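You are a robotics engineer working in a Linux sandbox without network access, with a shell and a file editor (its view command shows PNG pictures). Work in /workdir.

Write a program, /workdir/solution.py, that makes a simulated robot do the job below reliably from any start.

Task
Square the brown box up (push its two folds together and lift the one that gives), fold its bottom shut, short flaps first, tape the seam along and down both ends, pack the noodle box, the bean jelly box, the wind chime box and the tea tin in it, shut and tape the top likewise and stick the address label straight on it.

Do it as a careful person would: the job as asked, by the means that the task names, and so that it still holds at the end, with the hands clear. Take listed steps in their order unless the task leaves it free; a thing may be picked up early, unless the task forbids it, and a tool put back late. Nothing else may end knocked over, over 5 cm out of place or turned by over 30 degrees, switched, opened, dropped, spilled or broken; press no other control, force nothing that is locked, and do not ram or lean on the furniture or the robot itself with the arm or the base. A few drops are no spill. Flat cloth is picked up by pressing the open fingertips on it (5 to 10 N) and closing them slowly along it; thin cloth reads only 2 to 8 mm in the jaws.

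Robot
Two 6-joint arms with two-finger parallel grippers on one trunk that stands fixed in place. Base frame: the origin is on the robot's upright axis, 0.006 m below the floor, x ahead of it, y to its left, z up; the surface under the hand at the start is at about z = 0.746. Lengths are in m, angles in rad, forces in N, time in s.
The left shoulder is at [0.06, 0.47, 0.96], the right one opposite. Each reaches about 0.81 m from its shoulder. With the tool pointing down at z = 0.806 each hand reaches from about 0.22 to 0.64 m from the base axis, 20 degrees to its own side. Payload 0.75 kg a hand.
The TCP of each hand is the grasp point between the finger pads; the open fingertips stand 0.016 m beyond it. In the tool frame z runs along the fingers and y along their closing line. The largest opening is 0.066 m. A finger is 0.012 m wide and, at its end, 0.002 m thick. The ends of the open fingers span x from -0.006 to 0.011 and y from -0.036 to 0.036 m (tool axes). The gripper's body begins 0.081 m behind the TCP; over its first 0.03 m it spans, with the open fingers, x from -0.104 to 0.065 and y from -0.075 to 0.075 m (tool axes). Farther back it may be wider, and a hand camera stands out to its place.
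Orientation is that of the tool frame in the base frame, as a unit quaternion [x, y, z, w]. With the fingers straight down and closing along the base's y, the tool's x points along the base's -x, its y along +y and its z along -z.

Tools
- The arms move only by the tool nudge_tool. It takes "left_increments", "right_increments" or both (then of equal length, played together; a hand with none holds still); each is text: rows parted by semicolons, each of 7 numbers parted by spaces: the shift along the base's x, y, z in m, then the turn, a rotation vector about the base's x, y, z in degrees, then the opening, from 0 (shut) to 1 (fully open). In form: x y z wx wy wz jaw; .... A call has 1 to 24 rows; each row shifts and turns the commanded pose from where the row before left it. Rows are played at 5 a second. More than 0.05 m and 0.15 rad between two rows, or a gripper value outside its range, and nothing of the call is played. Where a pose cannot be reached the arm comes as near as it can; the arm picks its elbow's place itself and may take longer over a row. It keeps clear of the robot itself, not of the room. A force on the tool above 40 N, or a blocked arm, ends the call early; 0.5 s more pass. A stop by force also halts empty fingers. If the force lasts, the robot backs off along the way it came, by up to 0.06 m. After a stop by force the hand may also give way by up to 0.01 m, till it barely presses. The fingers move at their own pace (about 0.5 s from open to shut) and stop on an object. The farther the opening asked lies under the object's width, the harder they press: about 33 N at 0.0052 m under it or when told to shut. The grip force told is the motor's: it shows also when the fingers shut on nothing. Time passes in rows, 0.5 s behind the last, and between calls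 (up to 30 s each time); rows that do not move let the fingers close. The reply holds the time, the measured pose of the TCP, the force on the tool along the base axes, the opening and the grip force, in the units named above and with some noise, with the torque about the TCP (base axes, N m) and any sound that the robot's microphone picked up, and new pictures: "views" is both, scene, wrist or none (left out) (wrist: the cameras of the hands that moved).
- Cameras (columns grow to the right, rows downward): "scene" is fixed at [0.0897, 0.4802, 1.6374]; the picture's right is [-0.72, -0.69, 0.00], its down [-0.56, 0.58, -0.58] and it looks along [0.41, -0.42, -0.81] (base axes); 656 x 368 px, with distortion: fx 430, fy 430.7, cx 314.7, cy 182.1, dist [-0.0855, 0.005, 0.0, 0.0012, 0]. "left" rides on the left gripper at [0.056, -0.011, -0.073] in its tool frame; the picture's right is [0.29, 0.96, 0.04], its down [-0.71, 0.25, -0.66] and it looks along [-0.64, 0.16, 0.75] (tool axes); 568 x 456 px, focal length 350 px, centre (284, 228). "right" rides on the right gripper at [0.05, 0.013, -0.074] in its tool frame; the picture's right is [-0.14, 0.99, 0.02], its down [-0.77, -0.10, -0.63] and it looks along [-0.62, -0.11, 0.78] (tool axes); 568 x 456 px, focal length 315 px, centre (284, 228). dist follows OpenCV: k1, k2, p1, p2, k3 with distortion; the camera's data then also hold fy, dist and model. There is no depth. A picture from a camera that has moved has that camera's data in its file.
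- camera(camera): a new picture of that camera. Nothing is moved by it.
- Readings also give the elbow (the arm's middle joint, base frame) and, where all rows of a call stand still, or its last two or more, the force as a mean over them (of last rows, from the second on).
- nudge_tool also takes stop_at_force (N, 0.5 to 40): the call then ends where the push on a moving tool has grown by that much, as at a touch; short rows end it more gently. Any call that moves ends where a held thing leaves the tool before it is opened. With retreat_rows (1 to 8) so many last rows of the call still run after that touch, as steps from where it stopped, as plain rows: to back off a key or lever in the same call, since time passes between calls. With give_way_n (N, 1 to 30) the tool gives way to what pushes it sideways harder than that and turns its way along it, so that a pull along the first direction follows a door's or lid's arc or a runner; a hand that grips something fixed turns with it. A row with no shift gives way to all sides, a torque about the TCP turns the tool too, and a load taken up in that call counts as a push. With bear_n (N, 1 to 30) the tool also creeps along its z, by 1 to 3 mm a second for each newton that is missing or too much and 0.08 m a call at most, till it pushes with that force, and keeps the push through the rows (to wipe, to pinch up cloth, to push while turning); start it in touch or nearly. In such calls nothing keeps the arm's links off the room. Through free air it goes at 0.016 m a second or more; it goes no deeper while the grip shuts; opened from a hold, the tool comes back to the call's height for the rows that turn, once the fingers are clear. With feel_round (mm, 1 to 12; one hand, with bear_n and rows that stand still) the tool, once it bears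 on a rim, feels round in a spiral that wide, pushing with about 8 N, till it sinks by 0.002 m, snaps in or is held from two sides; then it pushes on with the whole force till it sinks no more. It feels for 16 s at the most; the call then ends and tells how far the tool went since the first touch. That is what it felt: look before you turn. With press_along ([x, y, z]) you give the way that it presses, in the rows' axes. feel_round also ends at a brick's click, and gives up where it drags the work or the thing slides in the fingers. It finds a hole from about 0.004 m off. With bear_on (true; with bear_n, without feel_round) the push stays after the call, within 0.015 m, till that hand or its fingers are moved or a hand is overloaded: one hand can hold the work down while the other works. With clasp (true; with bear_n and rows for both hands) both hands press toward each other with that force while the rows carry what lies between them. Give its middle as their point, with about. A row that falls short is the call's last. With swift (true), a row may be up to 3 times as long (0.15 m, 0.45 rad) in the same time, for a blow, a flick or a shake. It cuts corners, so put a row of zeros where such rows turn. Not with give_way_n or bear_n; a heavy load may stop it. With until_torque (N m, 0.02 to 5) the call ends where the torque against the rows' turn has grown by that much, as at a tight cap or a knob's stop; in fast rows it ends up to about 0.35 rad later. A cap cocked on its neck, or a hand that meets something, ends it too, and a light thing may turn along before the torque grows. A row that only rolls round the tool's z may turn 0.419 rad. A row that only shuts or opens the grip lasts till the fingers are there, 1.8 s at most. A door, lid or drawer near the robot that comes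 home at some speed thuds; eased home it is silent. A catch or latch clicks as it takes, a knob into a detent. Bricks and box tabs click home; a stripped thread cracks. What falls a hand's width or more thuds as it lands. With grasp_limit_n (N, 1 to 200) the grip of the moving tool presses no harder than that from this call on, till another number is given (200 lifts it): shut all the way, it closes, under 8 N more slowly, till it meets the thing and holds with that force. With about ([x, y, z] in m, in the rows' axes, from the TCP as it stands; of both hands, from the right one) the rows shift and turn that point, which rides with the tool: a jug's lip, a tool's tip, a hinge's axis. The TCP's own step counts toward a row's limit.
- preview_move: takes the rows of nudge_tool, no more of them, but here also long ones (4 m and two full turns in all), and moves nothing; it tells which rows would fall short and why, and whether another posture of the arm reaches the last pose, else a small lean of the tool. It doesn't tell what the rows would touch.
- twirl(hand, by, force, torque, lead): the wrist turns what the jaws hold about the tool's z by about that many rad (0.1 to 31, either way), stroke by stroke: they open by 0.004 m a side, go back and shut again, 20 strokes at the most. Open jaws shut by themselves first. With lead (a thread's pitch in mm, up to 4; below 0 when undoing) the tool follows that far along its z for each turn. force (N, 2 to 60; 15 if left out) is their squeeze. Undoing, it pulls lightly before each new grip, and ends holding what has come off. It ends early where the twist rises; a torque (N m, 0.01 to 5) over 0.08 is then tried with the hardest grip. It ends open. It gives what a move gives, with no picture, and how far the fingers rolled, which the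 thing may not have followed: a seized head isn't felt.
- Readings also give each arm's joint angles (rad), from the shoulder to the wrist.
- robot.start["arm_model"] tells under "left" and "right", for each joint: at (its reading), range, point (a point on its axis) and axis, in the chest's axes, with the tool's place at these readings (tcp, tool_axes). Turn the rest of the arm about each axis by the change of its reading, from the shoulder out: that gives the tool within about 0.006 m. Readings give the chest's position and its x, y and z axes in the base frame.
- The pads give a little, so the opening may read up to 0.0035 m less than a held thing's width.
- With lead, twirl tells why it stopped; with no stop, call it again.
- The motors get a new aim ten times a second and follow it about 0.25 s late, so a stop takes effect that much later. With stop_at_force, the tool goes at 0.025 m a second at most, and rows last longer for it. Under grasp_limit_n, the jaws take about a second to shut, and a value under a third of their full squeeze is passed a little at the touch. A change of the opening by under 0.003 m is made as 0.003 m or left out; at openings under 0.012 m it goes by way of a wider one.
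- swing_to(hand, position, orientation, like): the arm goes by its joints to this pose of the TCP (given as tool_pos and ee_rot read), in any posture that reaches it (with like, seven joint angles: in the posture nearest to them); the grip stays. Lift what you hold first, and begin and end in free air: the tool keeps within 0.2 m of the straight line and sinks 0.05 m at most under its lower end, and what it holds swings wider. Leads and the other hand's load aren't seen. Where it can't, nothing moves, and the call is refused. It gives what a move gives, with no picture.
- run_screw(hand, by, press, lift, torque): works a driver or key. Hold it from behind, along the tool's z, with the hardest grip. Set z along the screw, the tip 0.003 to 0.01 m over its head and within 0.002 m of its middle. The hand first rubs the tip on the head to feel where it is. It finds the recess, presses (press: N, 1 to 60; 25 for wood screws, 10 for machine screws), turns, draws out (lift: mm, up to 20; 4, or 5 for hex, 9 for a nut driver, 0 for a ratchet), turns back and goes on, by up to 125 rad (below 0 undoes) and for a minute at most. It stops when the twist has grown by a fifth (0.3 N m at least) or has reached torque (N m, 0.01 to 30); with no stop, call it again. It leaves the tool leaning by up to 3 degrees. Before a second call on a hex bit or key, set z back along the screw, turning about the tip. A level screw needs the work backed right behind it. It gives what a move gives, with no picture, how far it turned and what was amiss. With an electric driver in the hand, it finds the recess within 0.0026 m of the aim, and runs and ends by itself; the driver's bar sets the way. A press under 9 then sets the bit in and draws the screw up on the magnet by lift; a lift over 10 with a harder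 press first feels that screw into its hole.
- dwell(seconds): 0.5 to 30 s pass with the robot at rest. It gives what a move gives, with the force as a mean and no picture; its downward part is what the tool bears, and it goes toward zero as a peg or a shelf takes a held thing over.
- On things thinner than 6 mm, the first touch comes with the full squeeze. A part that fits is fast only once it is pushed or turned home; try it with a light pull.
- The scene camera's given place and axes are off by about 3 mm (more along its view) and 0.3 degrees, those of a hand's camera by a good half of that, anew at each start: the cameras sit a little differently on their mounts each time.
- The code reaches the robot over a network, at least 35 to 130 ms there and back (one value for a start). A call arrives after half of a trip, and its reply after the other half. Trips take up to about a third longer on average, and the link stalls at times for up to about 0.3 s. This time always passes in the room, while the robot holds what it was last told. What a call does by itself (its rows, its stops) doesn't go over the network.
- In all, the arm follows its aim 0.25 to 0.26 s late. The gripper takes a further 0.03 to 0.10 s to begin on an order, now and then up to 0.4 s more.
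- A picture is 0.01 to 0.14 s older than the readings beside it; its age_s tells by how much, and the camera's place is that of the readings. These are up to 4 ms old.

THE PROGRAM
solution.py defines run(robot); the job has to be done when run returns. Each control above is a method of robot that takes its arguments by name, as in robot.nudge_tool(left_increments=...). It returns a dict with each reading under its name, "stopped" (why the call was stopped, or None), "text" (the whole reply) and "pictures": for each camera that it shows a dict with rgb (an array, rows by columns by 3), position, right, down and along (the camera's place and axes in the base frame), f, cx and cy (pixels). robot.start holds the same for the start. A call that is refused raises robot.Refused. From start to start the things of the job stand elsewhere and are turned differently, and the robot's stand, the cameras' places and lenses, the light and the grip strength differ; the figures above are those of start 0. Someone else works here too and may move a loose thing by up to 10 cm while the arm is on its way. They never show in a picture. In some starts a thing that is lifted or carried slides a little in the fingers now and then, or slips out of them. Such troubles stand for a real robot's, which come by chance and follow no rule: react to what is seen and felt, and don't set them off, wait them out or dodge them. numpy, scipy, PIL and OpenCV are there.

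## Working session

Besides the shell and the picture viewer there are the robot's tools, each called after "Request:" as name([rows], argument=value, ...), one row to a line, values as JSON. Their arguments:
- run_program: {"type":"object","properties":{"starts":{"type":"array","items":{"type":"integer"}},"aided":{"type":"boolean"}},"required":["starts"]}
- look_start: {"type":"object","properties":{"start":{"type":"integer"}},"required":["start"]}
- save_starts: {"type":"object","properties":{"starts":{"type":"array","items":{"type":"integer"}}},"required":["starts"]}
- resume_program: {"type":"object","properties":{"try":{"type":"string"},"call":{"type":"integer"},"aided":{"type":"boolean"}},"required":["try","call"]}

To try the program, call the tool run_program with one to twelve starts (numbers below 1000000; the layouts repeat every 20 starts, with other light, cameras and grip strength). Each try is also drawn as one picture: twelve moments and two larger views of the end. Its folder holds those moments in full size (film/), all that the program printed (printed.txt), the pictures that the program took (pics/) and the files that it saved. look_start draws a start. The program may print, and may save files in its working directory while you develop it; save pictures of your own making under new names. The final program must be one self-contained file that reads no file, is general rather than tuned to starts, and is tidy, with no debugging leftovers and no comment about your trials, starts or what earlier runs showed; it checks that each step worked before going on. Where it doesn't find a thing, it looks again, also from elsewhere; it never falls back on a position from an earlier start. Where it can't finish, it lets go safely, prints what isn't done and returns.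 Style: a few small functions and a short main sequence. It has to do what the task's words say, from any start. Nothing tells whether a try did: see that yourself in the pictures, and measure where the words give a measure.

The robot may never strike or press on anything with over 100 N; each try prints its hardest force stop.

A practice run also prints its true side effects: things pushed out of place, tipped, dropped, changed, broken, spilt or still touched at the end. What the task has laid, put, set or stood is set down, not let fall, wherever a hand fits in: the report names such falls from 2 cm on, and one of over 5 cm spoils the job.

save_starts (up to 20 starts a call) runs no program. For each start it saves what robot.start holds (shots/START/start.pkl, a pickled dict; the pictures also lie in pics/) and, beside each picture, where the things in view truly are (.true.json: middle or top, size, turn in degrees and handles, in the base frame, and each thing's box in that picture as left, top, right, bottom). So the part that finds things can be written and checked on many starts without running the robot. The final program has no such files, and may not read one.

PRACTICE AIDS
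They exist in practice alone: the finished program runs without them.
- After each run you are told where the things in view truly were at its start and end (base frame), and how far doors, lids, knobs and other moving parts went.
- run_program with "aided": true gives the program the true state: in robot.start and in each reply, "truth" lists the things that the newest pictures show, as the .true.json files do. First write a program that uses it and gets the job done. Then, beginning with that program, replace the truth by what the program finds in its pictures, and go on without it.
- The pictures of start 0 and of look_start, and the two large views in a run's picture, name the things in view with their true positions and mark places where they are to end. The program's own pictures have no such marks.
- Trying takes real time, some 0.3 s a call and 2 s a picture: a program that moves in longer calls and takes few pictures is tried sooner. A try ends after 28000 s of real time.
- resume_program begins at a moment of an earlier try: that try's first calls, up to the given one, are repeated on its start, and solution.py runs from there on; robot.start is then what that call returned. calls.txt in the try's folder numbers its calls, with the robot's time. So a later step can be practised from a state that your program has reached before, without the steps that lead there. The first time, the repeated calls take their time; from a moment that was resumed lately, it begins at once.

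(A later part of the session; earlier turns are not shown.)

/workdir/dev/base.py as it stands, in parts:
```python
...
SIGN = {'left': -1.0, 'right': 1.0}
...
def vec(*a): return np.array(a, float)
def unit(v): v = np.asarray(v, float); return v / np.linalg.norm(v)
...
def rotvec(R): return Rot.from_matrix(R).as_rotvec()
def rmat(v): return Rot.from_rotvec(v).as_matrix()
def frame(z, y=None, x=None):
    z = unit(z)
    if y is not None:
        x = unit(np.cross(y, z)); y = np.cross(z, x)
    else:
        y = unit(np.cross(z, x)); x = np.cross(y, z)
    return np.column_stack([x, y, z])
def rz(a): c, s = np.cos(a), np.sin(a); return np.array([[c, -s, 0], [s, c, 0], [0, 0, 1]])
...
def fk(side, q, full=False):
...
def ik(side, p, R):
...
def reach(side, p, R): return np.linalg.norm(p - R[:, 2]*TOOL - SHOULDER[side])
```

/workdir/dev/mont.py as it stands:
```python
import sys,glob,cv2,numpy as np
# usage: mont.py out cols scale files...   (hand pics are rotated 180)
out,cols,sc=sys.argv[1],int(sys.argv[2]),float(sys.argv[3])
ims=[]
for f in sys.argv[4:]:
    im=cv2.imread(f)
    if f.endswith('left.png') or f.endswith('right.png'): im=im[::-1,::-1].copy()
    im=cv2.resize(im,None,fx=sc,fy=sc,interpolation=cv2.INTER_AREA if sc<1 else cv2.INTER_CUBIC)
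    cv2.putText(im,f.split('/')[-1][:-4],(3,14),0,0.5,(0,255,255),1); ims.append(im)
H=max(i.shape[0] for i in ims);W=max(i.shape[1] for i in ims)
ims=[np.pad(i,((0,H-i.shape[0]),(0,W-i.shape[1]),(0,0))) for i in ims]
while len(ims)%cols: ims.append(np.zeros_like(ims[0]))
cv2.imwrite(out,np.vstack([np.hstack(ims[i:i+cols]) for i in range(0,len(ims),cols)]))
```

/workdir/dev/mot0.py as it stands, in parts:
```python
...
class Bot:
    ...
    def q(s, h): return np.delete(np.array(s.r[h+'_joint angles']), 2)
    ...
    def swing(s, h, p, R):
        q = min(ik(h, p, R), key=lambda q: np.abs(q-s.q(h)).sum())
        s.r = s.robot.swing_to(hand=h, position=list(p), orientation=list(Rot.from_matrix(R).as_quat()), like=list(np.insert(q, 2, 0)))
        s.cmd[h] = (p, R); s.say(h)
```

View /workdir/tmp/b.png

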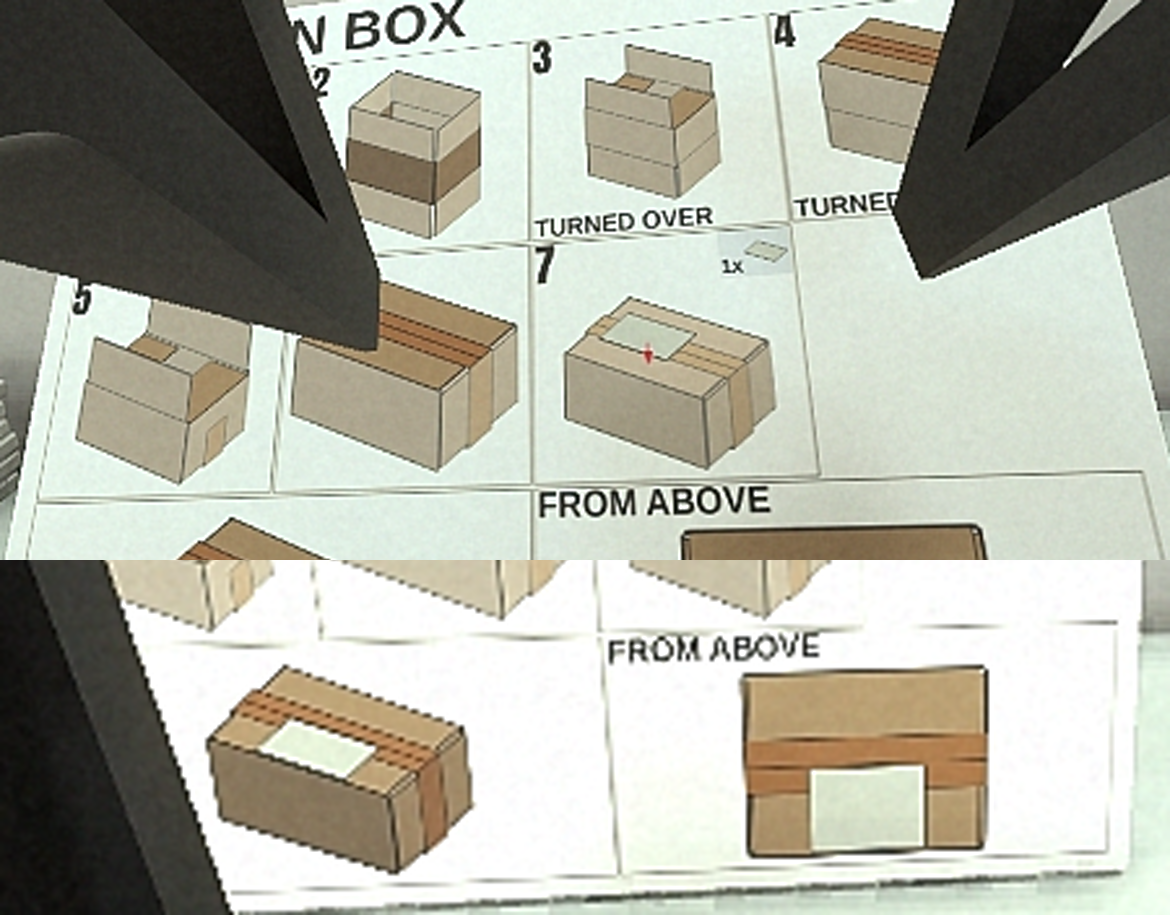

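```bash
cd /workdir; cat > tmp/camerr.py <<'EOF'
import sys; sys.path.insert(0,'dev')
from base import *
import json,pickle,itertools
from scipy.optimize import least_squares
for i in range(20):
    d=pickle.load(open(f'shots/{i}/start.pkl','rb'))
    h='left'; c=d['pictures'][h]; tcp=np.array(d[h+'_tool_pos'])
    C=np.column_stack([c['right'],c['down'],c['along']])
    T=[t for t in json.load(open(f'shots/{i}/pics/000_{h}.true.json'))['things'] if 'box' in t and 'size' in t and len(t['size'])==3 and t['name'] in('noodle box','bean jelly box','wind chime box','address label','label feeder','brown box')]
    def res(x):
        Rr=rmat(x[:3]); pos=tcp+x[3:]+Rr@(c['position']-tcp); out=[]
        for t in T:
            P=np.array(list(itertools.product((-.5,.5),repeat=3)))*t['size']@rz(np.radians(t['yaw'])).T+t['centre']
            v=(P-pos)@(Rr@C); u=v[:,:2]/v[:,2:]*c['f']+[c['cx'],c['cy']]
            b=np.r_[u.min(0),u.max(0)]
            for k in range(4):
                if 1<t['box'][k]<[566,454][k%2]: out.append(b[k]-t['box'][k])
        return np.array(out)
    r0=res(np.zeros(6)); s=least_squares(res,np.zeros(6),loss='soft_l1')
    print(i,len(r0),'rms0 %.1f rms %.1f'%(r0.std(),s.fun.std()),np.degrees(s.x[:3]).round(1),(s.x[3:]*1000).round(1))
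EOF
python3 tmp/camerr.py
```

```text
0 23 rms0 66.7 rms 20.9 [-29.2  14.9  -7.4] [ 58.1 161.   17.3]
1 24 rms0 54.5 rms 37.8 [-10.1  -0.4  -7.2] [-4.8 75.9 18.9]
2 19 rms0 72.8 rms 28.7 [-37.3  37.4 -15.5] [259.9 246.9  44.9]
3 16 rms0 17.8 rms 4.6 [-14.8   9.1  -3.3] [ 56.7 105.2  65.1]
4 20 rms0 62.1 rms 38.7 [-11.7  -4.9 -11.2] [ 6.4 83.5 -5.6]
5 11 rms0 8.3 rms 6.8 [-3.8  2.6  2.6] [-2.2  3.2  5.5]
6 17 rms0 31.4 rms 9.5 [-22.    0.2  -2.5] [ 26.  124.  -14.4]
7 18 rms0 63.2 rms 25.4 [-25.7   7.5  -7.8] [ 42.3 166.8   2.5]
8 24 rms0 52.9 rms 20.3 [-30.1   7.5  -6.6] [ 54.  195.5  21.5]
9 22 rms0 72.7 rms 32.3 [-19.1   1.1  -9.2] [-0.8 78.3 10.5]
10 23 rms0 27.1 rms 4.2 [-13.6   5.8   1.7] [ 5.2 50.4 21.8]
11 22 rms0 49.0 rms 20.7 [-21.2  -3.3  -4.3] [-15.  109.8 -16.7]
12 19 rms0 61.3 rms 18.4 [-35.2   9.   -6.1] [ 68.2 194.8 -21. ]
13 20 rms0 64.1 rms 30.5 [-21.6   8.1  -7.9] [ 31.7 100.6  -5.4]
14 22 rms0 71.0 rms 31.6 [-15.6  12.4   2.8] [51.  65.2 44.8]
15 18 rms0 56.0 rms 27.4 [-20.9  -1.  -12.9] [ 10.5 133.  -44.9]
16 20 rms0 19.5 rms 4.8 [-11.3   9.6  -4. ] [27.7 84.6 57.8]
17 10 rms0 108.2 rms 26.9 [-52.9   4.2   6.8] [ -11.5  243.2 -106.8]
18 12 rms0 9.6 rms 2.8 [-1.8  3.2  2.5] [1.  5.  6.8]
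19 15 rms0 75.1 rms 25.3 [-29.4   5.   -5.4] [ 35.1 144.6   0.3]
```

```bash
cd /workdir; sed -i "s/,'label feeder','brown box')/,'label feeder')/" tmp/camerr.py; python3 tmp/camerr.py
```

```text
0 19 rms0 5.8 rms 2.4 [-2.1  1.3  0.6] [-2.9  3.6 -2.1]
1 20 rms0 6.5 rms 4.7 [ 1.9 -0.8 -1.6] [3.9 5.5 0.2]
2 15 rms0 7.3 rms 4.2 [ 0.1 -1.2  0.3] [ 6.1 -0.3  0.5]
3 12 rms0 5.3 rms 0.3 [ 0.1 -2.   2.6] [ 3.2 -4.7  2.5]
4 16 rms0 18.9 rms 0.6 [ 3.3 -4.5 -4.2] [ 5.4 -1.  -0.9]
5 11 rms0 8.3 rms 6.8 [-3.8  2.6  2.6] [-2.2  3.2  5.5]
6 14 rms0 6.2 rms 0.9 [ 0.7 -2.5  1.2] [ 4.4  3.1 -3.7]
7 14 rms0 6.1 rms 4.0 [ 1.1  2.5 -1.1] [ 9.5 -3.4  8.2]
8 20 rms0 2.9 rms 1.5 [ 2.1 -0.9 -0.3] [5.2 0.5 0.2]
9 18 rms0 8.8 rms 1.7 [-3.2  1.1 -3.3] [-2.  -4.4  7.9]
10 20 rms0 13.3 rms 1.8 [-3.4  3.6  4. ] [ 0.5 -1.3  3.4]
11 18 rms0 10.8 rms 5.9 [-3.  -0.7  2.7] [-0.1 -7.6  4.4]
12 16 rms0 9.6 rms 9.6 [ 1.7 -1.4  2.3] [ 5.  -1.5  4. ]
13 16 rms0 5.4 rms 0.7 [-1.7  2.9 -1.8] [1.6 2.6 4.3]
14 19 rms0 10.9 rms 2.7 [-2.2  2.6  5.4] [ 8.3 -7.  20.4]
15 14 rms0 5.5 rms 0.6 [ 0.1  2.7 -3.8] [8.2 2.  2.5]
16 16 rms0 10.6 rms 1.0 [0.3 4.  0.9] [ 4.3  1.6 15.9]
17 7 rms0 7.0 rms 0.1 [2.3 1.1 1.2] [-0.5 -2.7  3.2]
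18 12 rms0 9.6 rms 2.8 [-1.8  3.2  2.5] [1.  5.  6.8]
19 12 rms0 11.6 rms 2.2 [-2.7 -1.5 -0.3] [-1.8 -8.5  2.9]
```

```bash
cd /workdir; cat > solution.py <<'EOF'
import sys,pickle; sys.path.insert(0,'/workdir/dev')
from mot0 import *
def run(robot):
    b=Bot(robot); rng=np.random.default_rng(1)
    T={t['name']:t for t in robot.start['truth']}
    bw=T['brown box left wall']; bb=T['brown box back wall']
    mid=(np.array(bw['centre'])*0.16+np.array(bb['centre'])*0.23)/0.39
    log=[]
    def jmove(h,q1,pic):
        q0=min(ik(h,*b.cmd[h]),key=lambda q:np.abs(q-b.q(h)).sum())
        n=4
        while True:
            P=[fk(h,q0+(q1-q0)*t) for t in np.linspace(0,1,n+1)]
            D=[np.r_[P[i+1][0]-P[i][0],rotvec(P[i+1][1]@P[i][1].T)] for i in range(n)]
            if max(np.linalg.norm(d[:3]) for d in D)<0.04 and max(np.linalg.norm(d[3:]) for d in D)<0.14 and np.abs(q1-q0).max()/n<0.2: break
            n+=1
        if min(p[2] for p,R in P)<0.87: return False
        rows=[' '.join('%.6f'%v for v in [*d[:3],*np.degrees(d[3:]),1]) for d in D]
        for i in range(0,n,24):
            b.r=robot.nudge_tool(**{h+'_increments':';'.join(rows[i:i+24])})
            if 'short' in b.r['text']: print([l for l in b.r['text'].split('\n') if 'short' in l]); b.swing(h,*P[-1]); break
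        b.cmd[h]=P[-1]
        e=dict(h=h,q0=q0,q1=q1,r=b.r)
        if pic:
            e['r2']=robot.dwell(seconds=0.5); e['pic']=robot.camera(camera=h)['pictures'][h]
        log.append(e); return True
    park=vec(-0.2,-0.5,1.9,0,1.7,0)
    for h in ('left','right'): jmove(h,park,False)
    scene=robot.camera(camera='scene')
    for h in ('left','right'):
        c=robot.start['pictures'][h]; p=np.array(robot.start[h+'_tool_pos']);R=Rot.from_quat(robot.start[h+'_ee_rot']).as_matrix()
        t,C=R.T@(c['position']-p), R.T@np.column_stack([c['right'],c['down'],c['along']])
        k=0
        while k<22:
            dirn=unit(vec(rng.uniform(-0.1,1),rng.uniform(-1,1),-1)); ray=unit(C@vec(0,-90,330))
            a=rng.uniform(-1.3,1.3)+SIGN[h]*0.7
            R=frame(dirn,y=rz(a)@Y)@frame(ray,y=Y).T
            p=mid-dirn*rng.uniform(0.28,0.45)-R@t
            S=[q for q in ik(h,p,R) if q[4]>0.35 and abs(q[3])<2.0 and abs(q[5])<2.6]
            if not S or reach(h,p,R)>0.585 or p[2]<0.88 or p[0]<0.2 or p[0]>0.55: continue
            k+=jmove(h,S[0],True)
        jmove(h,park,False)
    pickle.dump(dict(log=log,start=robot.start,scene=scene),open('log.pkl','wb'))
EOF
```

```text
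(no output)
```

Request:
run_program(starts=[4,7], aided=true)

```text
start 4: the program ran to its end; ended at 163 s after 137 calls; force stops 0; side effects: none; picture: runs/005_start4/film.png
truly, at the start (base frame, m): brown box middle [0.475, 0.079, 0.742], turned -94.0 degrees; noodle box middle [0.447, 0.241, 0.756], turned -88.0 degrees; brown box inside top [0.431, 0.082, 0.823], turned -94.0 degrees; bean jelly box middle [0.513, 0.395, 0.755], turned -31.0 degrees; wind chime box middle [0.371, 0.489, 0.767], turned 61.0 degrees; tea tin middle [0.325, -0.253, 0.775], turned -92.0 degrees; address label middle [0.641, 0.298, 0.815], turned -94.0 degrees; brown box back bottom flap middle [0.373, -0.075, 0.751], turned to 0.0 degrees (shut 90.0, open 0.0); brown box back wall middle [0.464, -0.081, 0.751], turned to 178.0 degrees (shut 90.0, open 0.0); brown box front bottom flap middle [0.384, 0.085, 0.742], turned to 0.0 degrees (shut 90.0, open 0.0); brown box left bottom flap middle [0.39, 0.12, 0.748], turned to 0.0 degrees (shut 90.0, open 0.0); brown box left wall middle [0.478, 0.114, 0.748], turned to 2.0 degrees (shut 90.0, open 0.0); brown box back top flap middle [0.555, -0.087, 0.751], turned to 0.0 degrees (shut 90.0, open 0.0); brown box front top flap middle [0.566, 0.072, 0.742], turned to 0.0 degrees (shut 90.0, open 0.0); brown box left top flap middle [0.565, 0.108, 0.748], turned to 0.0 degrees (shut 90.0, open 0.0); red tape gun middle [0.482, -0.352, 0.769], turned 36.0 degrees
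truly, at the end (base frame, m): noodle box middle [0.447, 0.241, 0.756], turned -88.0 degrees; brown box inside top [0.431, 0.082, 0.823], turned -94.0 degrees; bean jelly box middle [0.513, 0.395, 0.755], turned -31.0 degrees; wind chime box middle [0.371, 0.489, 0.767], turned 61.0 degrees; tea tin middle [0.325, -0.253, 0.775], turned -92.0 degrees; address label middle [0.641, 0.298, 0.815], turned -94.0 degrees; red tape gun middle [0.482, -0.352, 0.769], turned 36.0 degrees
truly, parts that move: brown box back bottom flap turns from 90 (shut) to 0 (open) degrees: 0 at the start, 0 to 0 on the way, 0 at the end; brown box back wall turns from 90 (shut) to 0 (open) degrees: 178 at the start, 178 to 178 on the way, 178 at the end; brown box front bottom flap turns from 90 (shut) to 0 (open) degrees: 0 at the start, 0 to 0 on the way, 0 at the end; brown box left bottom flap turns from 90 (shut) to 0 (open) degrees: 0 at the start, 0 to 0 on the way, 0 at the end; brown box left wall turns from 90 (shut) to 0 (open) degrees: 2 at the start, 2 to 2 on the way, 2 at the end; brown box back top flap turns from 90 (shut) to 0 (open) degrees: 0 at the start, 0 to 0 on the way, 0 at the end; brown box front top flap turns from 90 (shut) to 0 (open) degrees: 0 at the start, 0 to 0 on the way, 0 at the end; brown box left top flap turns from 90 (shut) to 0 (open) degrees: 0 at the start, 0 to 0 on the way, 0 at the end

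start 7: the program ran to its end; ended at 171 s after 137 calls; force stops 0; side effects: none; picture: runs/005_start7/film.png
truly, at the start (base frame, m): brown box middle [0.408, 0.0, 0.734], turned -92.0 degrees; noodle box middle [0.359, 0.19, 0.747], turned -71.0 degrees; brown box inside top [0.363, 0.002, 0.815], turned -92.0 degrees; bean jelly box middle [0.491, 0.348, 0.746], turned 104.0 degrees; wind chime box middle [0.297, 0.438, 0.758], turned -158.0 degrees; tea tin middle [0.269, -0.338, 0.766], turned -99.0 degrees; address label middle [0.567, 0.223, 0.807], turned -92.0 degrees; brown box back wall middle [0.401, -0.16, 0.743], turned to 178.0 degrees (shut 90.0, open 0.0); brown box back top flap middle [0.493, -0.164, 0.743], turned to 0.0 degrees (shut 90.0, open 0.0); brown box back bottom flap middle [0.31, -0.156, 0.743], turned to 0.0 degrees (shut 90.0, open 0.0); brown box left wall middle [0.409, 0.035, 0.74], turned to 2.0 degrees (shut 90.0, open 0.0); brown box front top flap middle [0.499, -0.004, 0.734], turned to 0.0 degrees (shut 90.0, open 0.0); brown box front bottom flap middle [0.317, 0.003, 0.734], turned to 0.0 degrees (shut 90.0, open 0.0); brown box left top flap middle [0.497, 0.031, 0.74], turned to 0.0 degrees (shut 90.0, open 0.0); brown box left bottom flap middle [0.322, 0.038, 0.74], turned to 0.0 degrees (shut 90.0, open 0.0); red tape gun middle [0.432, -0.417, 0.761], turned -4.0 degrees
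truly, at the end (base frame, m): brown box middle [0.408, 0.0, 0.734], turned -92.0 degrees; noodle box middle [0.359, 0.19, 0.747], turned -71.0 degrees; brown box inside top [0.363, 0.002, 0.815], turned -92.0 degrees; bean jelly box middle [0.491, 0.348, 0.746], turned 104.0 degrees; wind chime box middle [0.297, 0.438, 0.758], turned -158.0 degrees; tea tin middle [0.269, -0.338, 0.766], turned -99.0 degrees; address label middle [0.567, 0.223, 0.807], turned -92.0 degrees; red tape gun middle [0.432, -0.417, 0.761], turned -4.0 degrees; magazine bundle middle [0.509, 0.488, 0.75], turned -93.0 degrees
truly, parts that move: brown box back wall turns from 90 (shut) to 0 (open) degrees: 178 at the start, 178 to 178 on the way, 178 at the end; brown box back top flap turns from 90 (shut) to 0 (open) degrees: 0 at the start, 0 to 0 on the way, 0 at the end; brown box back bottom flap turns from 90 (shut) to 0 (open) degrees: 0 at the start, 0 to 0 on the way, 0 at the end; brown box left wall turns from 90 (shut) to 0 (open) degrees: 2 at the start, 2 to 2 on the way, 2 at the end; brown box front top flap turns from 90 (shut) to 0 (open) degrees: 0 at the start, 0 to 0 on the way, 0 at the end; brown box front bottom flap turns from 90 (shut) to 0 (open) degrees: 0 at the start, 0 to 0 on the way, 0 at the end; brown box left top flap turns from 90 (shut) to 0 (open) degrees: 0 at the start, 0 to 0 on the way, 0 at the end; brown box left bottom flap turns from 90 (shut) to 0 (open) degrees: 0 at the start, 0 to 0 on the way, 0 at the end
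```

```bash
cd /workdir; cat > tmp/fric.py <<'EOF'
import sys,pickle; sys.path.insert(0,'dev')
from base import *
def jac(h,q):
    p,R=fk(h,q); J=np.zeros((6,6))
    for j in range(6):
        d=np.zeros(6); d[j]=1e-6; p1,R1=fk(h,q+d); J[:,j]=np.r_[p1-p,rotvec(R1@R.T)]/1e-6
    return J
for s in (4,7):
    L=pickle.load(open(f'runs/005_start{s}/log.pkl','rb'))['log']
    for h in ('left','right'):
        E=[e for e in L if e['h']==h and 'r2' in e]
        q=np.array([np.delete(e['r2'][h+'_joint angles'],2) for e in E]); qa=np.array([np.delete(e['r'][h+'_joint angles'],2) for e in E])
        q1=np.array([e['q1'] for e in E]); dq=q1-np.array([e['q0'] for e in E])
        tau=np.array([jac(h,qq).T@np.r_[e['r2'][h+'_contact_force'],e['r2'][h+'_torque']] for qq,e in zip(q,E)])
        print(s,h,'creep',np.abs(q-qa).max(0))
        for j in range(6):
            m=np.abs(dq[:,j])>0.06; A=np.c_[np.sign(dq[m,j]),np.ones(m.sum())]
            c=np.linalg.lstsq(A,(q1-q)[m,j],rcond=None)[0]; r=(q1-q)[m,j]-A@c
            B=np.c_[(q-q1)[:,j],np.ones(len(q))]; k=np.linalg.lstsq(B,tau[:,j],rcond=None)[0]
            print('  j',j,'lag %.4f bias %.4f sd %.4f | kp %.1f t0 %.2f sd %.3f'%(*c,r.std(),*k,(tau[:,j]-B@k).std()))
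EOF
python3 tmp/fric.py; python3 -c "import matplotlib; print(matplotlib.__version__)"; python3 dev/mont.py tmp/a.png 6 0.45 $(ls runs/005_start4/pics/*t.png | tail -n +15 | head -18)
```

```text
4 left creep [0.005 0.005 0.009 0.01  0.005 0.007]
  j 0 lag 0.0031 bias 0.0008 sd 0.0035 | kp 11.2 t0 -0.35 sd 1.183
  j 1 lag 0.0172 bias -0.0136 sd 0.0030 | kp 4.9 t0 0.74 sd 1.694
  j 2 lag 0.0085 bias -0.0057 sd 0.0059 | kp 361.0 t0 -1.50 sd 2.369
  j 3 lag 0.0047 bias -0.0028 sd 0.0086 | kp -8.2 t0 0.12 sd 0.405
  j 4 lag 0.0037 bias 0.0035 sd 0.0063 | kp -234.7 t0 -0.17 sd 2.460
  j 5 lag 0.0009 bias 0.0028 sd 0.0076 | kp -3.8 t0 -0.02 sd 0.060
4 right creep [0.002 0.004 0.007 0.011 0.006 0.006]
  j 0 lag 0.0027 bias 0.0058 sd 0.0042 | kp 104.3 t0 1.21 sd 1.424
  j 1 lag 0.0172 bias -0.0056 sd 0.0097 | kp -1.6 t0 0.55 sd 1.535
  j 2 lag 0.0109 bias 0.0070 sd 0.0182 | kp 94.7 t0 1.32 sd 4.168
  j 3 lag 0.0043 bias -0.0158 sd 0.0157 | kp 1.0 t0 -0.16 sd 0.440
  j 4 lag 0.0079 bias -0.0148 sd 0.0203 | kp -29.3 t0 1.33 sd 3.034
  j 5 lag 0.0036 bias 0.0091 sd 0.0215 | kp -1.0 t0 -0.01 sd 0.062
7 left creep [0.005 0.009 0.016 0.01  0.008 0.009]
  j 0 lag 0.0037 bias 0.0022 sd 0.0048 | kp -2.5 t0 -0.49 sd 0.873
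  j 1 lag 0.0156 bias -0.0078 sd 0.0088 | kp 1.3 t0 0.11 sd 1.734
  j 2 lag 0.0044 bias -0.0083 sd 0.0102 | kp 231.6 t0 -1.86 sd 3.638
  j 3 lag 0.0057 bias -0.0061 sd 0.0118 | kp -8.3 t0 0.25 sd 0.335
  j 4 lag 0.0022 bias 0.0015 sd 0.0101 | kp -127.1 t0 0.33 sd 2.664
  j 5 lag 0.0061 bias 0.0059 sd 0.0126 | kp -1.8 t0 -0.01 sd 0.044
7 right creep [0.004 0.007 0.011 0.007 0.012 0.009]
  j 0 lag 0.0012 bias 0.0042 sd 0.0059 | kp -2.8 t0 -0.09 sd 1.027
  j 1 lag 0.0148 bias -0.0015 sd 0.0133 | kp -1.0 t0 0.32 sd 1.345
  j 2 lag 0.0115 bias 0.0136 sd 0.0121 | kp 157.5 t0 2.16 sd 3.068
  j 3 lag 0.0020 bias -0.0089 sd 0.0164 | kp 3.9 t0 0.02 sd 0.354
  j 4 lag 0.0100 bias -0.0144 sd 0.0121 | kp -78.9 t0 1.60 sd 2.177
  j 5 lag 0.0049 bias 0.0057 sd 0.0207 | kp -0.1 t0 -0.00 sd 0.046Traceback (most recent call last):
  File "<string>", line 1, in <module>
    import matplotlib; print(matplotlib.__version__)
    ^^^^^^^^^^^^^^^^^
ModuleNotFoundError: No module named 'matplotlib'
```

View /workdir/tmp/a.png

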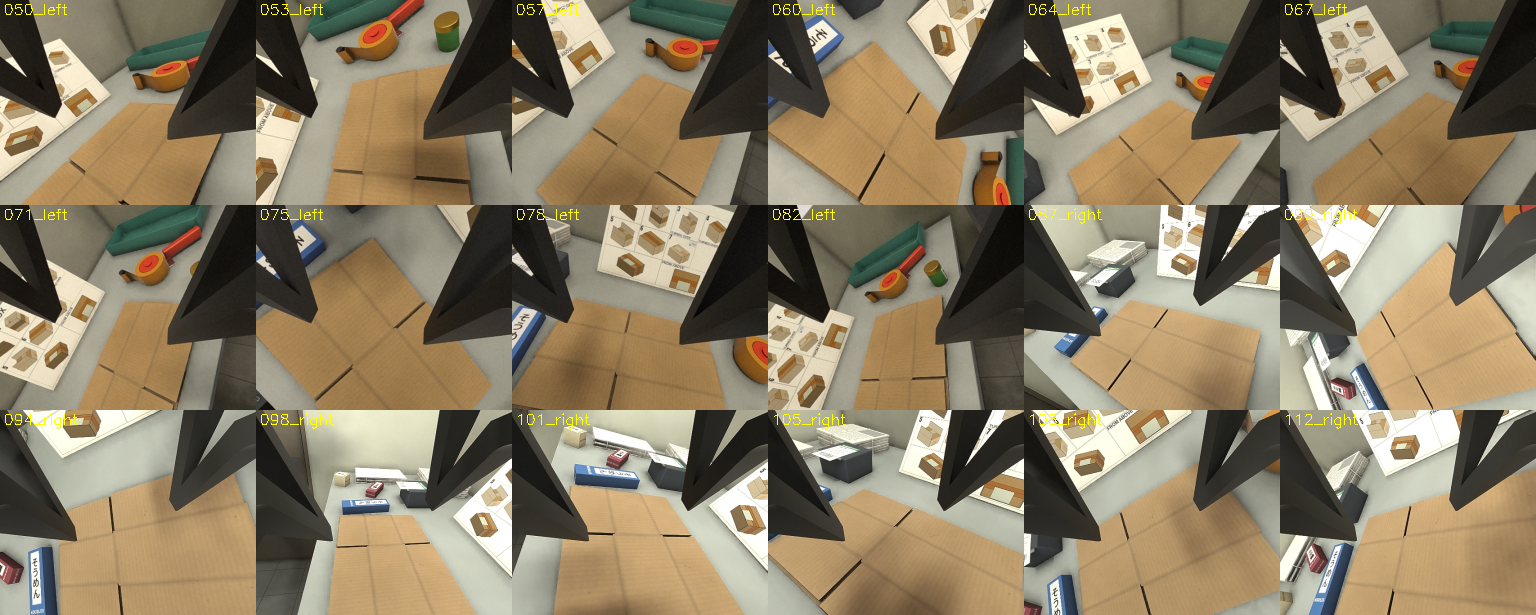

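```bash
cd /workdir; cat > tmp/fric2.py <<'EOF'
exec(open('tmp/fric.py').read().split('for s in')[0])
L=pickle.load(open(f'runs/005_start4/log.pkl','rb'))['log']
h='right'
for e in [e for e in L if e['h']==h and 'r2' in e]:
    q=np.delete(e['r2'][h+'_joint angles'],2); p1,R1=fk(h,e['q1']); p=np.array(e['r2'][h+'_tool_pos']);R=Rot.from_quat(e['r2'][h+'_ee_rot']).as_matrix()
    tau=jac(h,q).T@np.r_[e['r2'][h+'_contact_force'],e['r2'][h+'_torque']]
    print(''.join('+' if d>.05 else '-' if d<-.05 else '0' for d in e['q1']-e['q0']),((q-e['q1'])*1000).round().astype(int),((p-p1)*1000).round().astype(int),np.degrees(rotvec(R@R1.T)).round(1),tau.round(1))
print(e['r2']['text'][-400:])
EOF
python3 tmp/fric2.py; cat runs/005_start4/printed.txt
```

```text
++-+-- [ -9  -9  -4  21  28 -13] [-3 -4  5] [0.3 1.2 0.1] [ 0.2  1.7  5.7 -0.4  3.6 -0. ]
-+-+++ [ -1 -17  14   6   2  10] [-2 -1  5] [ 0.3  0.4 -0.5] [ 3.2 -0.4  4.  -1.   3.2 -0.1]
++--++ [ -6 -16  22  16  -9   1] [-1 -2  4] [ 0.8  0.3 -0.7] [ 3.1  2.7  6.6 -0.4  6.  -0.1]
+-+--- [-14  32 -45  19  67 -14] [ 2  0 -1] [-0.8  2.8  0.5] [-0.7 -0.3 -5.1  0.3 -2.9  0. ]
++---+ [-15 -13 -10  72  38 -78] [-2 -5  4] [-0.7  2.2  0.5] [-1.1  1.3  5.3  0.3  3.2  0.1]
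0+-+++ [ -9 -16   6  27   7 -26] [-1 -3  5] [0.4 1.1 0.4] [-0.8 -0.5  1.3 -0.2  1.5  0. ]
--++0+ [ -2  26 -12   2   9  -6] [  2   1 -10] [-0.8  1.   0.2] [-0.6 -0.5 -5.4  0.4 -3.8 -0.1]
-+++-- [ -4 -16  -5  10  18   0] [ 0  0 11] [1.  0.1 0.1] [-0.3 -2.9 -2.7  0.5 -0.4 -0.1]
0+--+- [ -8 -10   5  17  16  -4] [-3 -3  5] [ 0.7  1.  -0.1] [ 2.   1.1  5.5 -0.7  3.5  0. ]
+-+--+ [-3 12  6  0 -2 -4] [ 0 -3 -8] [-0.9  0.4  0. ] [ 0.4  0.5 -4.6 -0.2 -2.6  0.1]
-0-+0- [  1 -23  20   7  -6  -8] [-4 -3  5] [ 0.6 -0.3  0. ] [ 1.   0.7  4.9 -0.1  2.9 -0. ]
-+-++- [ -3  16 -37  14  42  20] [-1  0  5] [0.3 1.6 0.1] [ 2.9  2.   6.  -0.7  4.6  0.1]
+-++-+ [-5 16  5  5 -5 -2] [ 1 -2 -9] [-0.4  0.9 -0.4] [-2.1  0.8 -4.5  0.4 -3.2 -0.1]
+00--+ [-3 21 15 -2  1 -4] [ -2  -6 -17] [-1.9  1.2 -0. ] [-0.5  3.7  2.4 -0.1  0.8 -0. ]
-+-++- [-5 -6  0 14  8 12] [-2 -1  5] [ 0.7  0.7 -0.6] [ 2.6  1.9  5.7 -0.8  4.1  0. ]
+-+--+ [ -4  12  -4   5   6 -12] [ 1 -1 -5] [-0.9  0.4  0.2] [ 0.4  0.1 -4.8 -0.2 -2.6  0.1]
-+-++- [ -2 -14  10  11  -3  -5] [-2 -1  5] [0.7 0.1 0.1] [ 0.6  3.1  7.1 -0.2  4.7  0. ]
-0++0- [ -8  11 -46  12  45  14] [ 1 -1 10] [0.7 0.8 0.2] [ 0.3 -1.9 -1.7  0.4 -0.6  0. ]
+-+--0 [-17  42 -46  20  60  -4] [ 4  0 -3] [-0.2  3.2  0.2] [-1.4 -0.1 -4.9  0.5 -3.2  0. ]
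0+-+-+ [ -6 -12   1   8  29  -6] [-4 -2  7] [0.6 0.6 0.6] [ 1.6 -0.7  2.3 -0.3  2.2 -0.1]
++--++ [ -4 -19  17   6  -8 -12] [-1 -2  5] [0.3 0.  0.6] [-0.6 -0.5  1.1  0.   1.4  0. ]
+-+--- [-13  19 -14  49  11 -58] [ 0 -3 -9] [-1.7  2.3  0.2] [ 1.7  0.3 -4.8 -0.5 -3.2  0.1]
-0.634, 0.715, -0.187, 0.228]
right_contact_force: [6.9, 17.9, -2.6]
right_mean force: [7.12, 18.44, -3.1]
right_torque: [-0.22, 0.09, -0.28]
right_gripper_width: 0.066
right_grasp_force: 0.2
right_joint angles: [1.201, 0.487, 0.0, 1.566, -0.688, 0.951, 0.119]
right_elbow: [0.13, -0.2899, 1.1969]
chest position: [0.0001, -0.0, 0.9601]
chest axes: [[1.0, 0.0, 0.0], [0.0, 1.0, 0.0], [0.0, 0.0, 1.0]]
```

```bash
cd /workdir; cat > dev/vis0.py <<'EOF'
from base import *
import cv2
from scipy.optimize import least_squares
from scipy.ndimage import map_coordinates, gaussian_filter1d
class View:
    def __init__(s, pic):
        s.rgb = np.asarray(pic['rgb']).astype(np.float32); s.pos = np.array(pic['position'], float)
        s.R = Rot.from_matrix(np.column_stack([pic['right'], pic['down'], pic['along']])).as_matrix()
        s.f = vec(pic['f'], pic.get('fy', pic['f'])); s.c = vec(pic['cx'], pic['cy']) - 0.5
        s.dist = np.array(pic.get('dist', np.zeros(5)), float)
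    def project(s, P, pos=None, R=None):
        v = (np.asarray(P) - (s.pos if pos is None else pos)) @ (s.R if R is None else R)
        x, y = v[..., 0]/np.maximum(v[..., 2],1e-3), v[..., 1]/np.maximum(v[..., 2],1e-3)
        k1, k2, p1, p2, k3 = s.dist; r2 = np.minimum(x*x + y*y, 2.5); g = 1 + r2*(k1 + r2*(k2 + r2*k3))
        return np.stack([x*g + 2*p1*x*y + p2*(r2+2*x*x), y*g + p1*(r2+2*y*y) + 2*p2*x*y], -1)*s.f + s.c
    def ray(s, uv):
        K = np.array([[s.f[0],0,s.c[0]],[0,s.f[1],s.c[1]],[0,0,1]])
        n = cv2.undistortPoints(np.asarray(uv,float).reshape(-1,1,2), K, s.dist).reshape(-1,2)
        return np.c_[n, np.ones(len(n))] @ s.R.T
    def on_plane(s, uv, z):
        d = s.ray(uv); return s.pos + d*((z-s.pos[2])/d[:,2:])
    def sample(s, uv, img=None):
        img = s.rgb if img is None else img
        return cv2.remap(img, uv[...,0].astype(np.float32), uv[...,1].astype(np.float32), cv2.INTER_LINEAR, borderValue=(np.nan,)*3)
EOF
cat > tmp/pnp.py <<'EOF'
import sys,pickle; sys.path.insert(0,'dev')
from vis0 import *
def model(d):
    # d: long flap v, short flap v, left u, right u, slot short side, slot long side
    P=[];T=[];N=[]
    def ztop(u): return np.where(u<0.045,0.008+(u+0.115)/0.16*0.0056,0.0136)
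    def seg(a,b,n):
        k=int(np.linalg.norm(np.subtract(b,a))/0.005+0.5) if False else n[2]
        for t in np.linspace(0.06,0.94,k):
            p=np.array(a)*(1-t)+np.array(b)*t; P.append([*p,ztop(p[0])]); T.append([*unit(np.subtract(b,a)),0]); N.append([n[0],n[1],0])
    for s in (1,-1):
        seg((0.05,s*d[0]),(0.27,s*d[0]),(0,s,30)); seg((-0.11,s*d[1]),(0.04,s*d[1]),(0,s,20))
        seg((d[2],s*0.052),(d[2],s*0.125),(-1,0,10)); seg((d[3],s*0.055),(d[3],s*0.13),(1,0,10))
        seg((d[4],s*0.055),(d[4],s*0.125),(1,0,10)); seg((d[5],s*0.055),(d[5],s*0.125),(-1,0,10))
    seg((-0.115,-0.045),(-0.115,0.045),(-1,0,12)); seg((0.275,-0.045),(0.275,0.045),(1,0,12))
    return np.array(P,float),np.array(T,float),np.array(N,float)
def measure(v,P,T,N,pos,R,span):
    u=v.project(P,pos,R); t=v.project(P+T*1e-3,pos,R)-u; t/=np.linalg.norm(t,axis=1)[:,None]+1e-9
    n=np.c_[-t[:,1],t[:,0]]; n*=np.sign(((v.project(P+N*1e-3,pos,R)-u)*n).sum(1))[:,None]
    s=np.arange(-span-3,span+3.01,0.5); I=v.sample(u[:,None]+n[:,None]*s[None,:,None])
    ok=~np.isnan(I).any((1,2)); I=np.nan_to_num(I)
    w=I[...,0]-I[...,2]
    g=-gaussian_filter1d(w,1.5,axis=1,order=1); g[:,:6]=0; g[:,-6:]=0
    k=g.argmax(1).clip(6,len(s)-7); i=np.arange(len(P)); a,b,c=g[i,k-1],g[i,k],g[i,k+1]
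    off=s[k]+0.25*(a-c)/(a-2*b+c-1e-9)
    ok&=(b>3)&(v.sample((u+n*off[:,None])[None],v.free)[0]>0.5)
    return u+n*off[:,None],n,ok
if __name__=='__main__':
  for st in (4,7):
    D=pickle.load(open(f'runs/005_start{st}/log.pkl','rb'))
    Tr={t['name']:t for t in D['start']['truth']}; c=np.array(Tr['brown box']['centre'])-[0,0,0.002]
    dd=np.subtract(Tr['brown box back wall']['pivot'],Tr['brown box left wall']['centre']); B=rz(np.arctan2(dd[1],dd[0]))
    d=vec(0.132,0.128,-0.111,0.274,0.041,0.046)
    E=[e for e in D['log'] if 'pic' in e]
    for h in ('left','right'):
        dark=np.median([e['pic']['rgb'].max(2) for e in E if e['h']==h],0)<85
        for e in E:
            if e['h']==h: e['v']=View(e['pic']); e['v'].free=1-cv2.dilate(dark.astype(np.float32),np.ones((9,9))); e['x']=np.zeros(6); e['tcp']=np.array(e['r2'][h+'_tool_pos'])
    def pose(e,x): Q=rmat(x[:3]); return e['tcp']+x[3:]+Q@(e['v'].pos-e['tcp']),Q@e['v'].R
    def res(e,x,d):
        P=model(d)[0]@B.T+c; m,n,ok=e['m']; return ((e['v'].project(P,*pose(e,x))-m)*n).sum(1)[ok]
    for rep in range(2):
      P,T,N=model(d); P=P@B.T+c; T=T@B.T; N=N@B.T
      for e in E:
        for span in ((35,25,12,6,3,2) if rep==0 else (2,)):
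            e['m']=m,n,ok=measure(e['v'],P,T,N,*pose(e,e['x']),span)
            s=least_squares(lambda x:((e['v'].project(P,*pose(e,x))-m)*n).sum(1)[ok],e['x'],loss='cauchy',f_scale=span/6,x_scale=[1,1,1,.3,.3,.3]); e['x']=s.x; e['rms']=np.median(np.abs(s.fun)); e['n']=ok.sum()
      # dims by Schur
      H=np.zeros((6,6));g=np.zeros(6)
      for e in E:
        r=res(e,e['x'],d); w=1/np.sqrt(1+(r/0.4)**2)
        Jx=np.array([(res(e,e['x']+1e-5*k,d)-r)/1e-5 for k in np.eye(6)]).T*w[:,None]; Jd=np.array([(res(e,e['x'],d+1e-5*k)-r)/1e-5 for k in np.eye(6)]).T*w[:,None]
        Jd-=Jx@np.linalg.lstsq(Jx,Jd,rcond=None)[0]; H+=Jd.T@Jd; g+=Jd.T@(r*w)
      d=d-np.linalg.solve(H,g); print(d)
    for e in E[::3]: print(e['h'],e['n'],'%.2f'%e['rms'],np.degrees(e['x'][:3]).round(1),(e['x'][3:]*1000).round(1),np.delete(e['r2'][e['h']+'_joint angles'],2).round(1))
    pickle.dump([{k:e[k] for k in ('h','x','rms','n','r2','q0','q1')} for e in E],open(f'tmp/pnp{st}.pkl','wb'))
EOF
time python3 tmp/pnp.py
```

```text
[ 0.1318  0.1281 -0.1115  0.2724  0.0416  0.047 ]
[ 0.1316  0.128  -0.1117  0.2719  0.0418  0.0473]
left 94 0.17 [ 0.3 -0.3 -8. ] [ 58.  -16.6 -43.1] [ 0.4  0.1  2.   0.8  0.9 -0.4]
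left 107 0.16 [  4.5 -11.4  -3.2] [-35.1 -24.  -31. ] [ 0.3  0.3  1.6  0.7  1.3 -0.5]
left 95 0.15 [ 1.3 -5.  -5.3] [  0.9 -11.6   0.3] [0.8 0.2 1.8 0.2 0.7 0.5]
left 129 0.11 [ 2.9 -5.1 -4.7] [-1.1 -6.7 -5.8] [ 0.5  0.2  1.8  0.4  0.9 -1. ]
left 100 0.11 [-0.  -4.2 -6.9] [-11.  -22.4   8.5] [ 1.1  0.4  1.7 -0.6  0.8  0.5]
left 134 0.17 [ 3.4 -4.8 -4.3] [ -4.4  -5.1 -11.8] [0.5 0.2 2.  0.9 0.7 0.2]
left 126 0.11 [-0.7 -5.4 -3.7] [ -5.1 -13.8   8.5] [ 1.3  0.6  0.9 -0.5  1.8 -0.1]
left 132 0.13 [-0.6 -5.1 -5.6] [ -5.9 -18.2  10.4] [ 1.3  0.   1.8 -0.6  1.2 -0.1]
right 94 0.08 [ 1.1  0.9 -0.7] [-0.6 -0.6  8. ] [0.5 0.8 0.8 0.5 1.6 0.3]
right 120 0.07 [ 0.8  2.2 -0.9] [ 5.8 -2.6 -1.3] [ 1.   0.5  1.3 -0.3  1.1  0.2]
right 117 0.11 [ 1.2  0.9 -1.4] [ 1.7 -0.2  5.1] [ 0.5  0.5  1.4  0.6  1.1 -0.4]
right 164 0.14 [ 1.5  0.8 -0.3] [1.9 1.1 7. ] [ 0.3  0.5  1.   0.6  1.7 -0.9]
right 182 0.18 [ 1.4  0.7 -0.6] [-1.   1.3  6.5] [0.4 0.4 1.1 0.6 1.6 0.2]
right 158 0.13 [ 1.4  0.7 -0.6] [1.  1.4 7.1] [ 0.3  0.4  1.2  0.5  1.5 -1. ]
right 121 0.16 [ 0.2  1.8 -1. ] [-0.6 -0.9 -0.8] [ 1.1  0.6  1.1 -0.3  1.3  1.1]
[ 0.1318  0.128  -0.1112  0.2727  0.0418  0.047 ]
[ 0.1317  0.128  -0.1113  0.2723  0.0422  0.0475]
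left 118 0.20 [-0.3 -0.  -1.9] [ 5.1  2.3 -3.2] [ 0.7  0.1  2.   0.9  0.7 -0.2]
left 137 0.11 [ 1.9 -0.1 -0.9] [1.1 5.6 0.9] [ 1.4  0.4  1.3 -0.4  1.3  0.3]
left 91 0.13 [ 0.5  0.7 -1.7] [ 5.5  5.1 -0.5] [0.9 0.6 1.1 0.3 1.3 0.5]
left 111 0.15 [ 1.5 -0.4 -1.4] [ 1.2  5.8 -1.9] [ 1.2  0.5  1.3 -0.2  1.1  0.8]
left 154 0.11 [ 1.1 -0.3 -1.5] [-1.4  5.3 -2.3] [ 1.2  0.4  1.1 -0.1  1.5  0.2]
left 120 0.20 [ 1.1  0.8 -1.5] [8.6 4.1 0.1] [1.1 0.5 1.1 0.  1.2 1. ]
left 166 0.14 [ 1.9 -0.6 -0.8] [1.2 6.4 0.1] [ 1.4 -0.1  2.  -0.5  0.9  0.1]
left 154 0.17 [ 1.6 -0.9 -1.1] [-0.4  4.1 -4.1] [ 1.1  0.1  2.  -0.2  0.6  0.3]
right 133 0.14 [ 0.5  1.3 -1.8] [12.   1.2  1. ] [ 1.   0.4  1.1 -0.1  1.7  0.4]
right 146 0.13 [ 0.9  0.8 -1.7] [1.1 1.2 1.1] [ 1.1 -0.1  2.2 -0.2  0.6  1.1]
right 174 0.20 [ 0.2 -0.1 -2.3] [-0.   3.4  0.4] [ 0.4 -0.2  2.   0.3  1.2 -1.1]
right 144 0.13 [ 1.   0.2 -1.9] [ 0.8  3.  -0.4] [ 0.9 -0.2  2.4 -0.1  0.4 -0. ]
right 125 0.12 [-0.2 -0.6 -2.1] [-2.2  3.1 -2.4] [0.8 0.5 1.  0.2 1.7 0.7]
right 144 0.20 [ 1.   1.7 -1.4] [14.8 -0.8  3.1] [ 1.2  0.1  1.5 -0.2  1.5  0.8]
right 153 0.13 [ 0.5 -0.4 -1.8] [-0.1  2.9 -3.4] [ 1.3  0.5  0.9 -0.2  1.8  1.2]
real	0m10.032s
user	0m9.528s
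sys	0m0.371s
```

```bash
cd /workdir; cat > tmp/errfit.py <<'EOF'
exec(open('tmp/fric.py').read().split('for s in')[0])
def skew(v): return np.cross(np.eye(3),v)
for st in (4,7):
  E0=pickle.load(open(f'tmp/pnp{st}.pkl','rb'))
  for h in ('left','right'):
    E=[e for e in E0 if e['h']==h and np.abs(e['x'][3:]).max()<0.026]
    for use in (['off'],['off','grav'],['off','cam'],['off','grav','cam'],['off','grav','cam','back'],['off','grav','cam','back','base']):
        A=[];y=[]
        for e in E:
            q=np.delete(e['r2'][h+'_joint angles'],2); J=jac(h,q); p,R,el,wr=fk(h,q,True); s=SHOULDER[h]
            rad=rz(SIGN[h]*q[0])@X
            g2=((el-s)@rad*2.0+(wr-el)@rad*1.2+(p-wr)@rad*0.3); g3=((wr-el)@rad*1.2+(p-wr)@rad*0.3); g4=-J[2,3]*5; g5=-J[2,4]*5
            cols={'off':J*0.03,'grav':J[:,1:5]*[g2,g3*2,g4,g5]*0.02,'back':J*np.sign(e['q1']-e['q0'])*0.01,
              'cam':np.block([[R*0.003,np.zeros((3,3))],[np.zeros((3,3)),R*0.03]]),
              'base':np.block([[np.eye(3)*0.003,-skew(p-s)*0.01],[np.zeros((3,3)),np.eye(3)*0.01]])}
            A.append(np.hstack([cols[k] for k in use])); y.append(np.r_[e['x'][3:],e['x'][:3]])
        W=np.tile([1e3]*3+[300]*3,len(E)); A=np.vstack(A)*W[:,None]; y=np.concatenate(y)*W
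        w=np.ones(len(y))
        for it in range(5):
            x=np.linalg.solve(A.T@(A*w[:,None])+np.eye(A.shape[1]),A.T@(y*w)); r=(y-A@x); w=np.repeat(1/(1+(r.reshape(-1,6)**2).mean(1)/2),6)
        print(st,h,len(E),'+'.join(use),'rms',(1.48*np.median(np.abs(r.reshape(-1,6)),0)).round(1), x.round(1) if len(use) in (1,4) else '')
EOF
python3 tmp/errfit.py
```

```text
4 left 19 off rms [2.5 1.5 2.3 1.5 1.2 1.5] [ 1.6 -0.1  0.1 -2.9 -1.6 -0.3]
4 left 19 off+grav rms [2.1 1.4 2.4 1.5 1.3 1.1] 
4 left 19 off+cam rms [2.6 1.2 1.9 1.1 2.2 1.3] 
4 left 19 off+grav+cam rms [2.3 1.1 1.8 1.1 2.  1.1] 
4 left 19 off+grav+cam+back rms [2.8 1.  1.7 1.2 2.  1.2] [ 1.6 -0.2 -0.2 -3.1 -1.4 -0.1 -0.   0.7  0.4 -0.6 -0.1  0.   0.7  0.2  0.   0.1  0.2  0.  -0.1  0.1 -0.1  0. ]
4 left 19 off+grav+cam+back+base rms [1.9 0.5 1.6 0.8 2.  0.8] 
4 right 22 off rms [1.7 0.9 1.3 1.8 1.3 1.2] [-0.4 -0.1 -0.   1.   0.2  0.1]
4 right 22 off+grav rms [1.6 0.7 1.2 1.2 1.4 1.3] 
4 right 22 off+cam rms [0.8 0.8 1.1 1.  1.1 1.2] 
4 right 22 off+grav+cam rms [0.9 0.7 1.  1.1 1.1 0.9] 
4 right 22 off+grav+cam+back rms [0.8 0.9 1.1 1.1 1.2 0.9] [-0.4 -0.2  0.4  1.1  0.1  0.   0.  -0.4 -0.2  0.1 -0.4  0.2 -0.4  0.2  0.1  0.   0.1  0.   0.   0.  -0.   0. ]
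4 right 22 off+grav+cam+back+base rms [1.  0.7 0.4 0.6 0.8 0.5] 
7 left 22 off rms [2.9 0.8 1.8 0.7 3.1 0.7] [-0.2 -0.1  0.1 -0.   0.6 -1.1]
7 left 22 off+grav rms [3.  0.7 1.8 0.7 2.8 0.9] 
7 left 22 off+cam rms [2.  0.9 1.7 1.1 3.1 0.8] 
7 left 22 off+grav+cam rms [1.8 1.1 1.7 0.7 2.8 0.7] 
7 left 22 off+grav+cam+back rms [1.6 0.7 1.8 0.8 2.5 0.8] [-0.3 -0.  -0.1  0.   0.6 -0.6 -0.   0.4 -0.3 -0.3  0.1 -0.5 -0.2 -0.   0.1  0.6  0.2  0.   0.   0.1 -0.1  0.1]
7 left 22 off+grav+cam+back+base rms [1.9 0.6 1.6 0.5 1.9 0.9] 
7 right 22 off rms [1.3 1.9 1.4 1.2 1.8 0.9] [ 0.1  0.1 -0.1  0.  -0.3  1.2]
7 right 22 off+grav rms [1.6 1.6 1.3 1.2 1.7 0.8] 
7 right 22 off+cam rms [1.1 0.9 1.5 0.7 0.9 0.9] 
7 right 22 off+grav+cam rms [1.1 1.  0.9 0.8 1.  0.7] 
7 right 22 off+grav+cam+back rms [1.1 0.9 1.  0.7 1.  0.7] [ 0.1 -0.3  0.3  0.1 -0.4  0.6  0.5 -0.3 -0.2  0.2 -0.5  0.2  0.2  0.2  0.   0.6 -0.   0.  -0.   0.   0.  -0. ]
7 right 22 off+grav+cam+back+base rms [0.8 0.8 0.8 0.6 1.1 0.7] 
```

```bash
cd /workdir; cat > solution.py <<'EOF'
import sys,pickle; sys.path.insert(0,'/workdir/dev')
from mot0 import *
def run(robot):
    b=Bot(robot); log=[]; H=('left','right')
    Q={h:b.q(h) for h in H}
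    def jmove(q1,n,tag):
        kw={}
        for h in H:
            P=[b.cmd[h]]+[fk(h,Q[h]+(q1-Q[h])*t) for t in np.linspace(0,1,n+1)[1:]]
            kw[h+'_increments']=';'.join(' '.join('%.6f'%v for v in [*(P[i+1][0]-P[i][0]),*np.degrees(rotvec(P[i+1][1]@P[i][1].T)),1]) for i in range(n))
            b.cmd[h]=P[-1]; Q[h]=q1
        b.r=robot.nudge_tool(**kw)
        if 'short' in b.r['text']: print([l for l in b.r['text'].split('\n') if 'short' in l])
        log.append((tag,q1,b.r))
    for q in (vec(0.5,0.0,1.7,0.3,1.2,0.3),vec(0.6,0.5,1.1,-0.3,1.0,-0.3),vec(0.4,-0.4,2.2,0.9,0.8,-0.5)):
        jmove(q,16,'go')
        for j in range(6):
            e=np.eye(6)[j]
            jmove(q+0.06*e,3,j)
            for k in range(5,-1,-1): jmove(q+0.01*k*e,1,j)
            jmove(q,5,j)
            jmove(q-0.1*e,10,j); jmove(q+0.1*e,3,j); jmove(q+0.1*e,3,j); jmove(q,2,j); jmove(q,3,j)
    pickle.dump(log,open('log.pkl','wb'))
EOF
```

```text
(no output)
```

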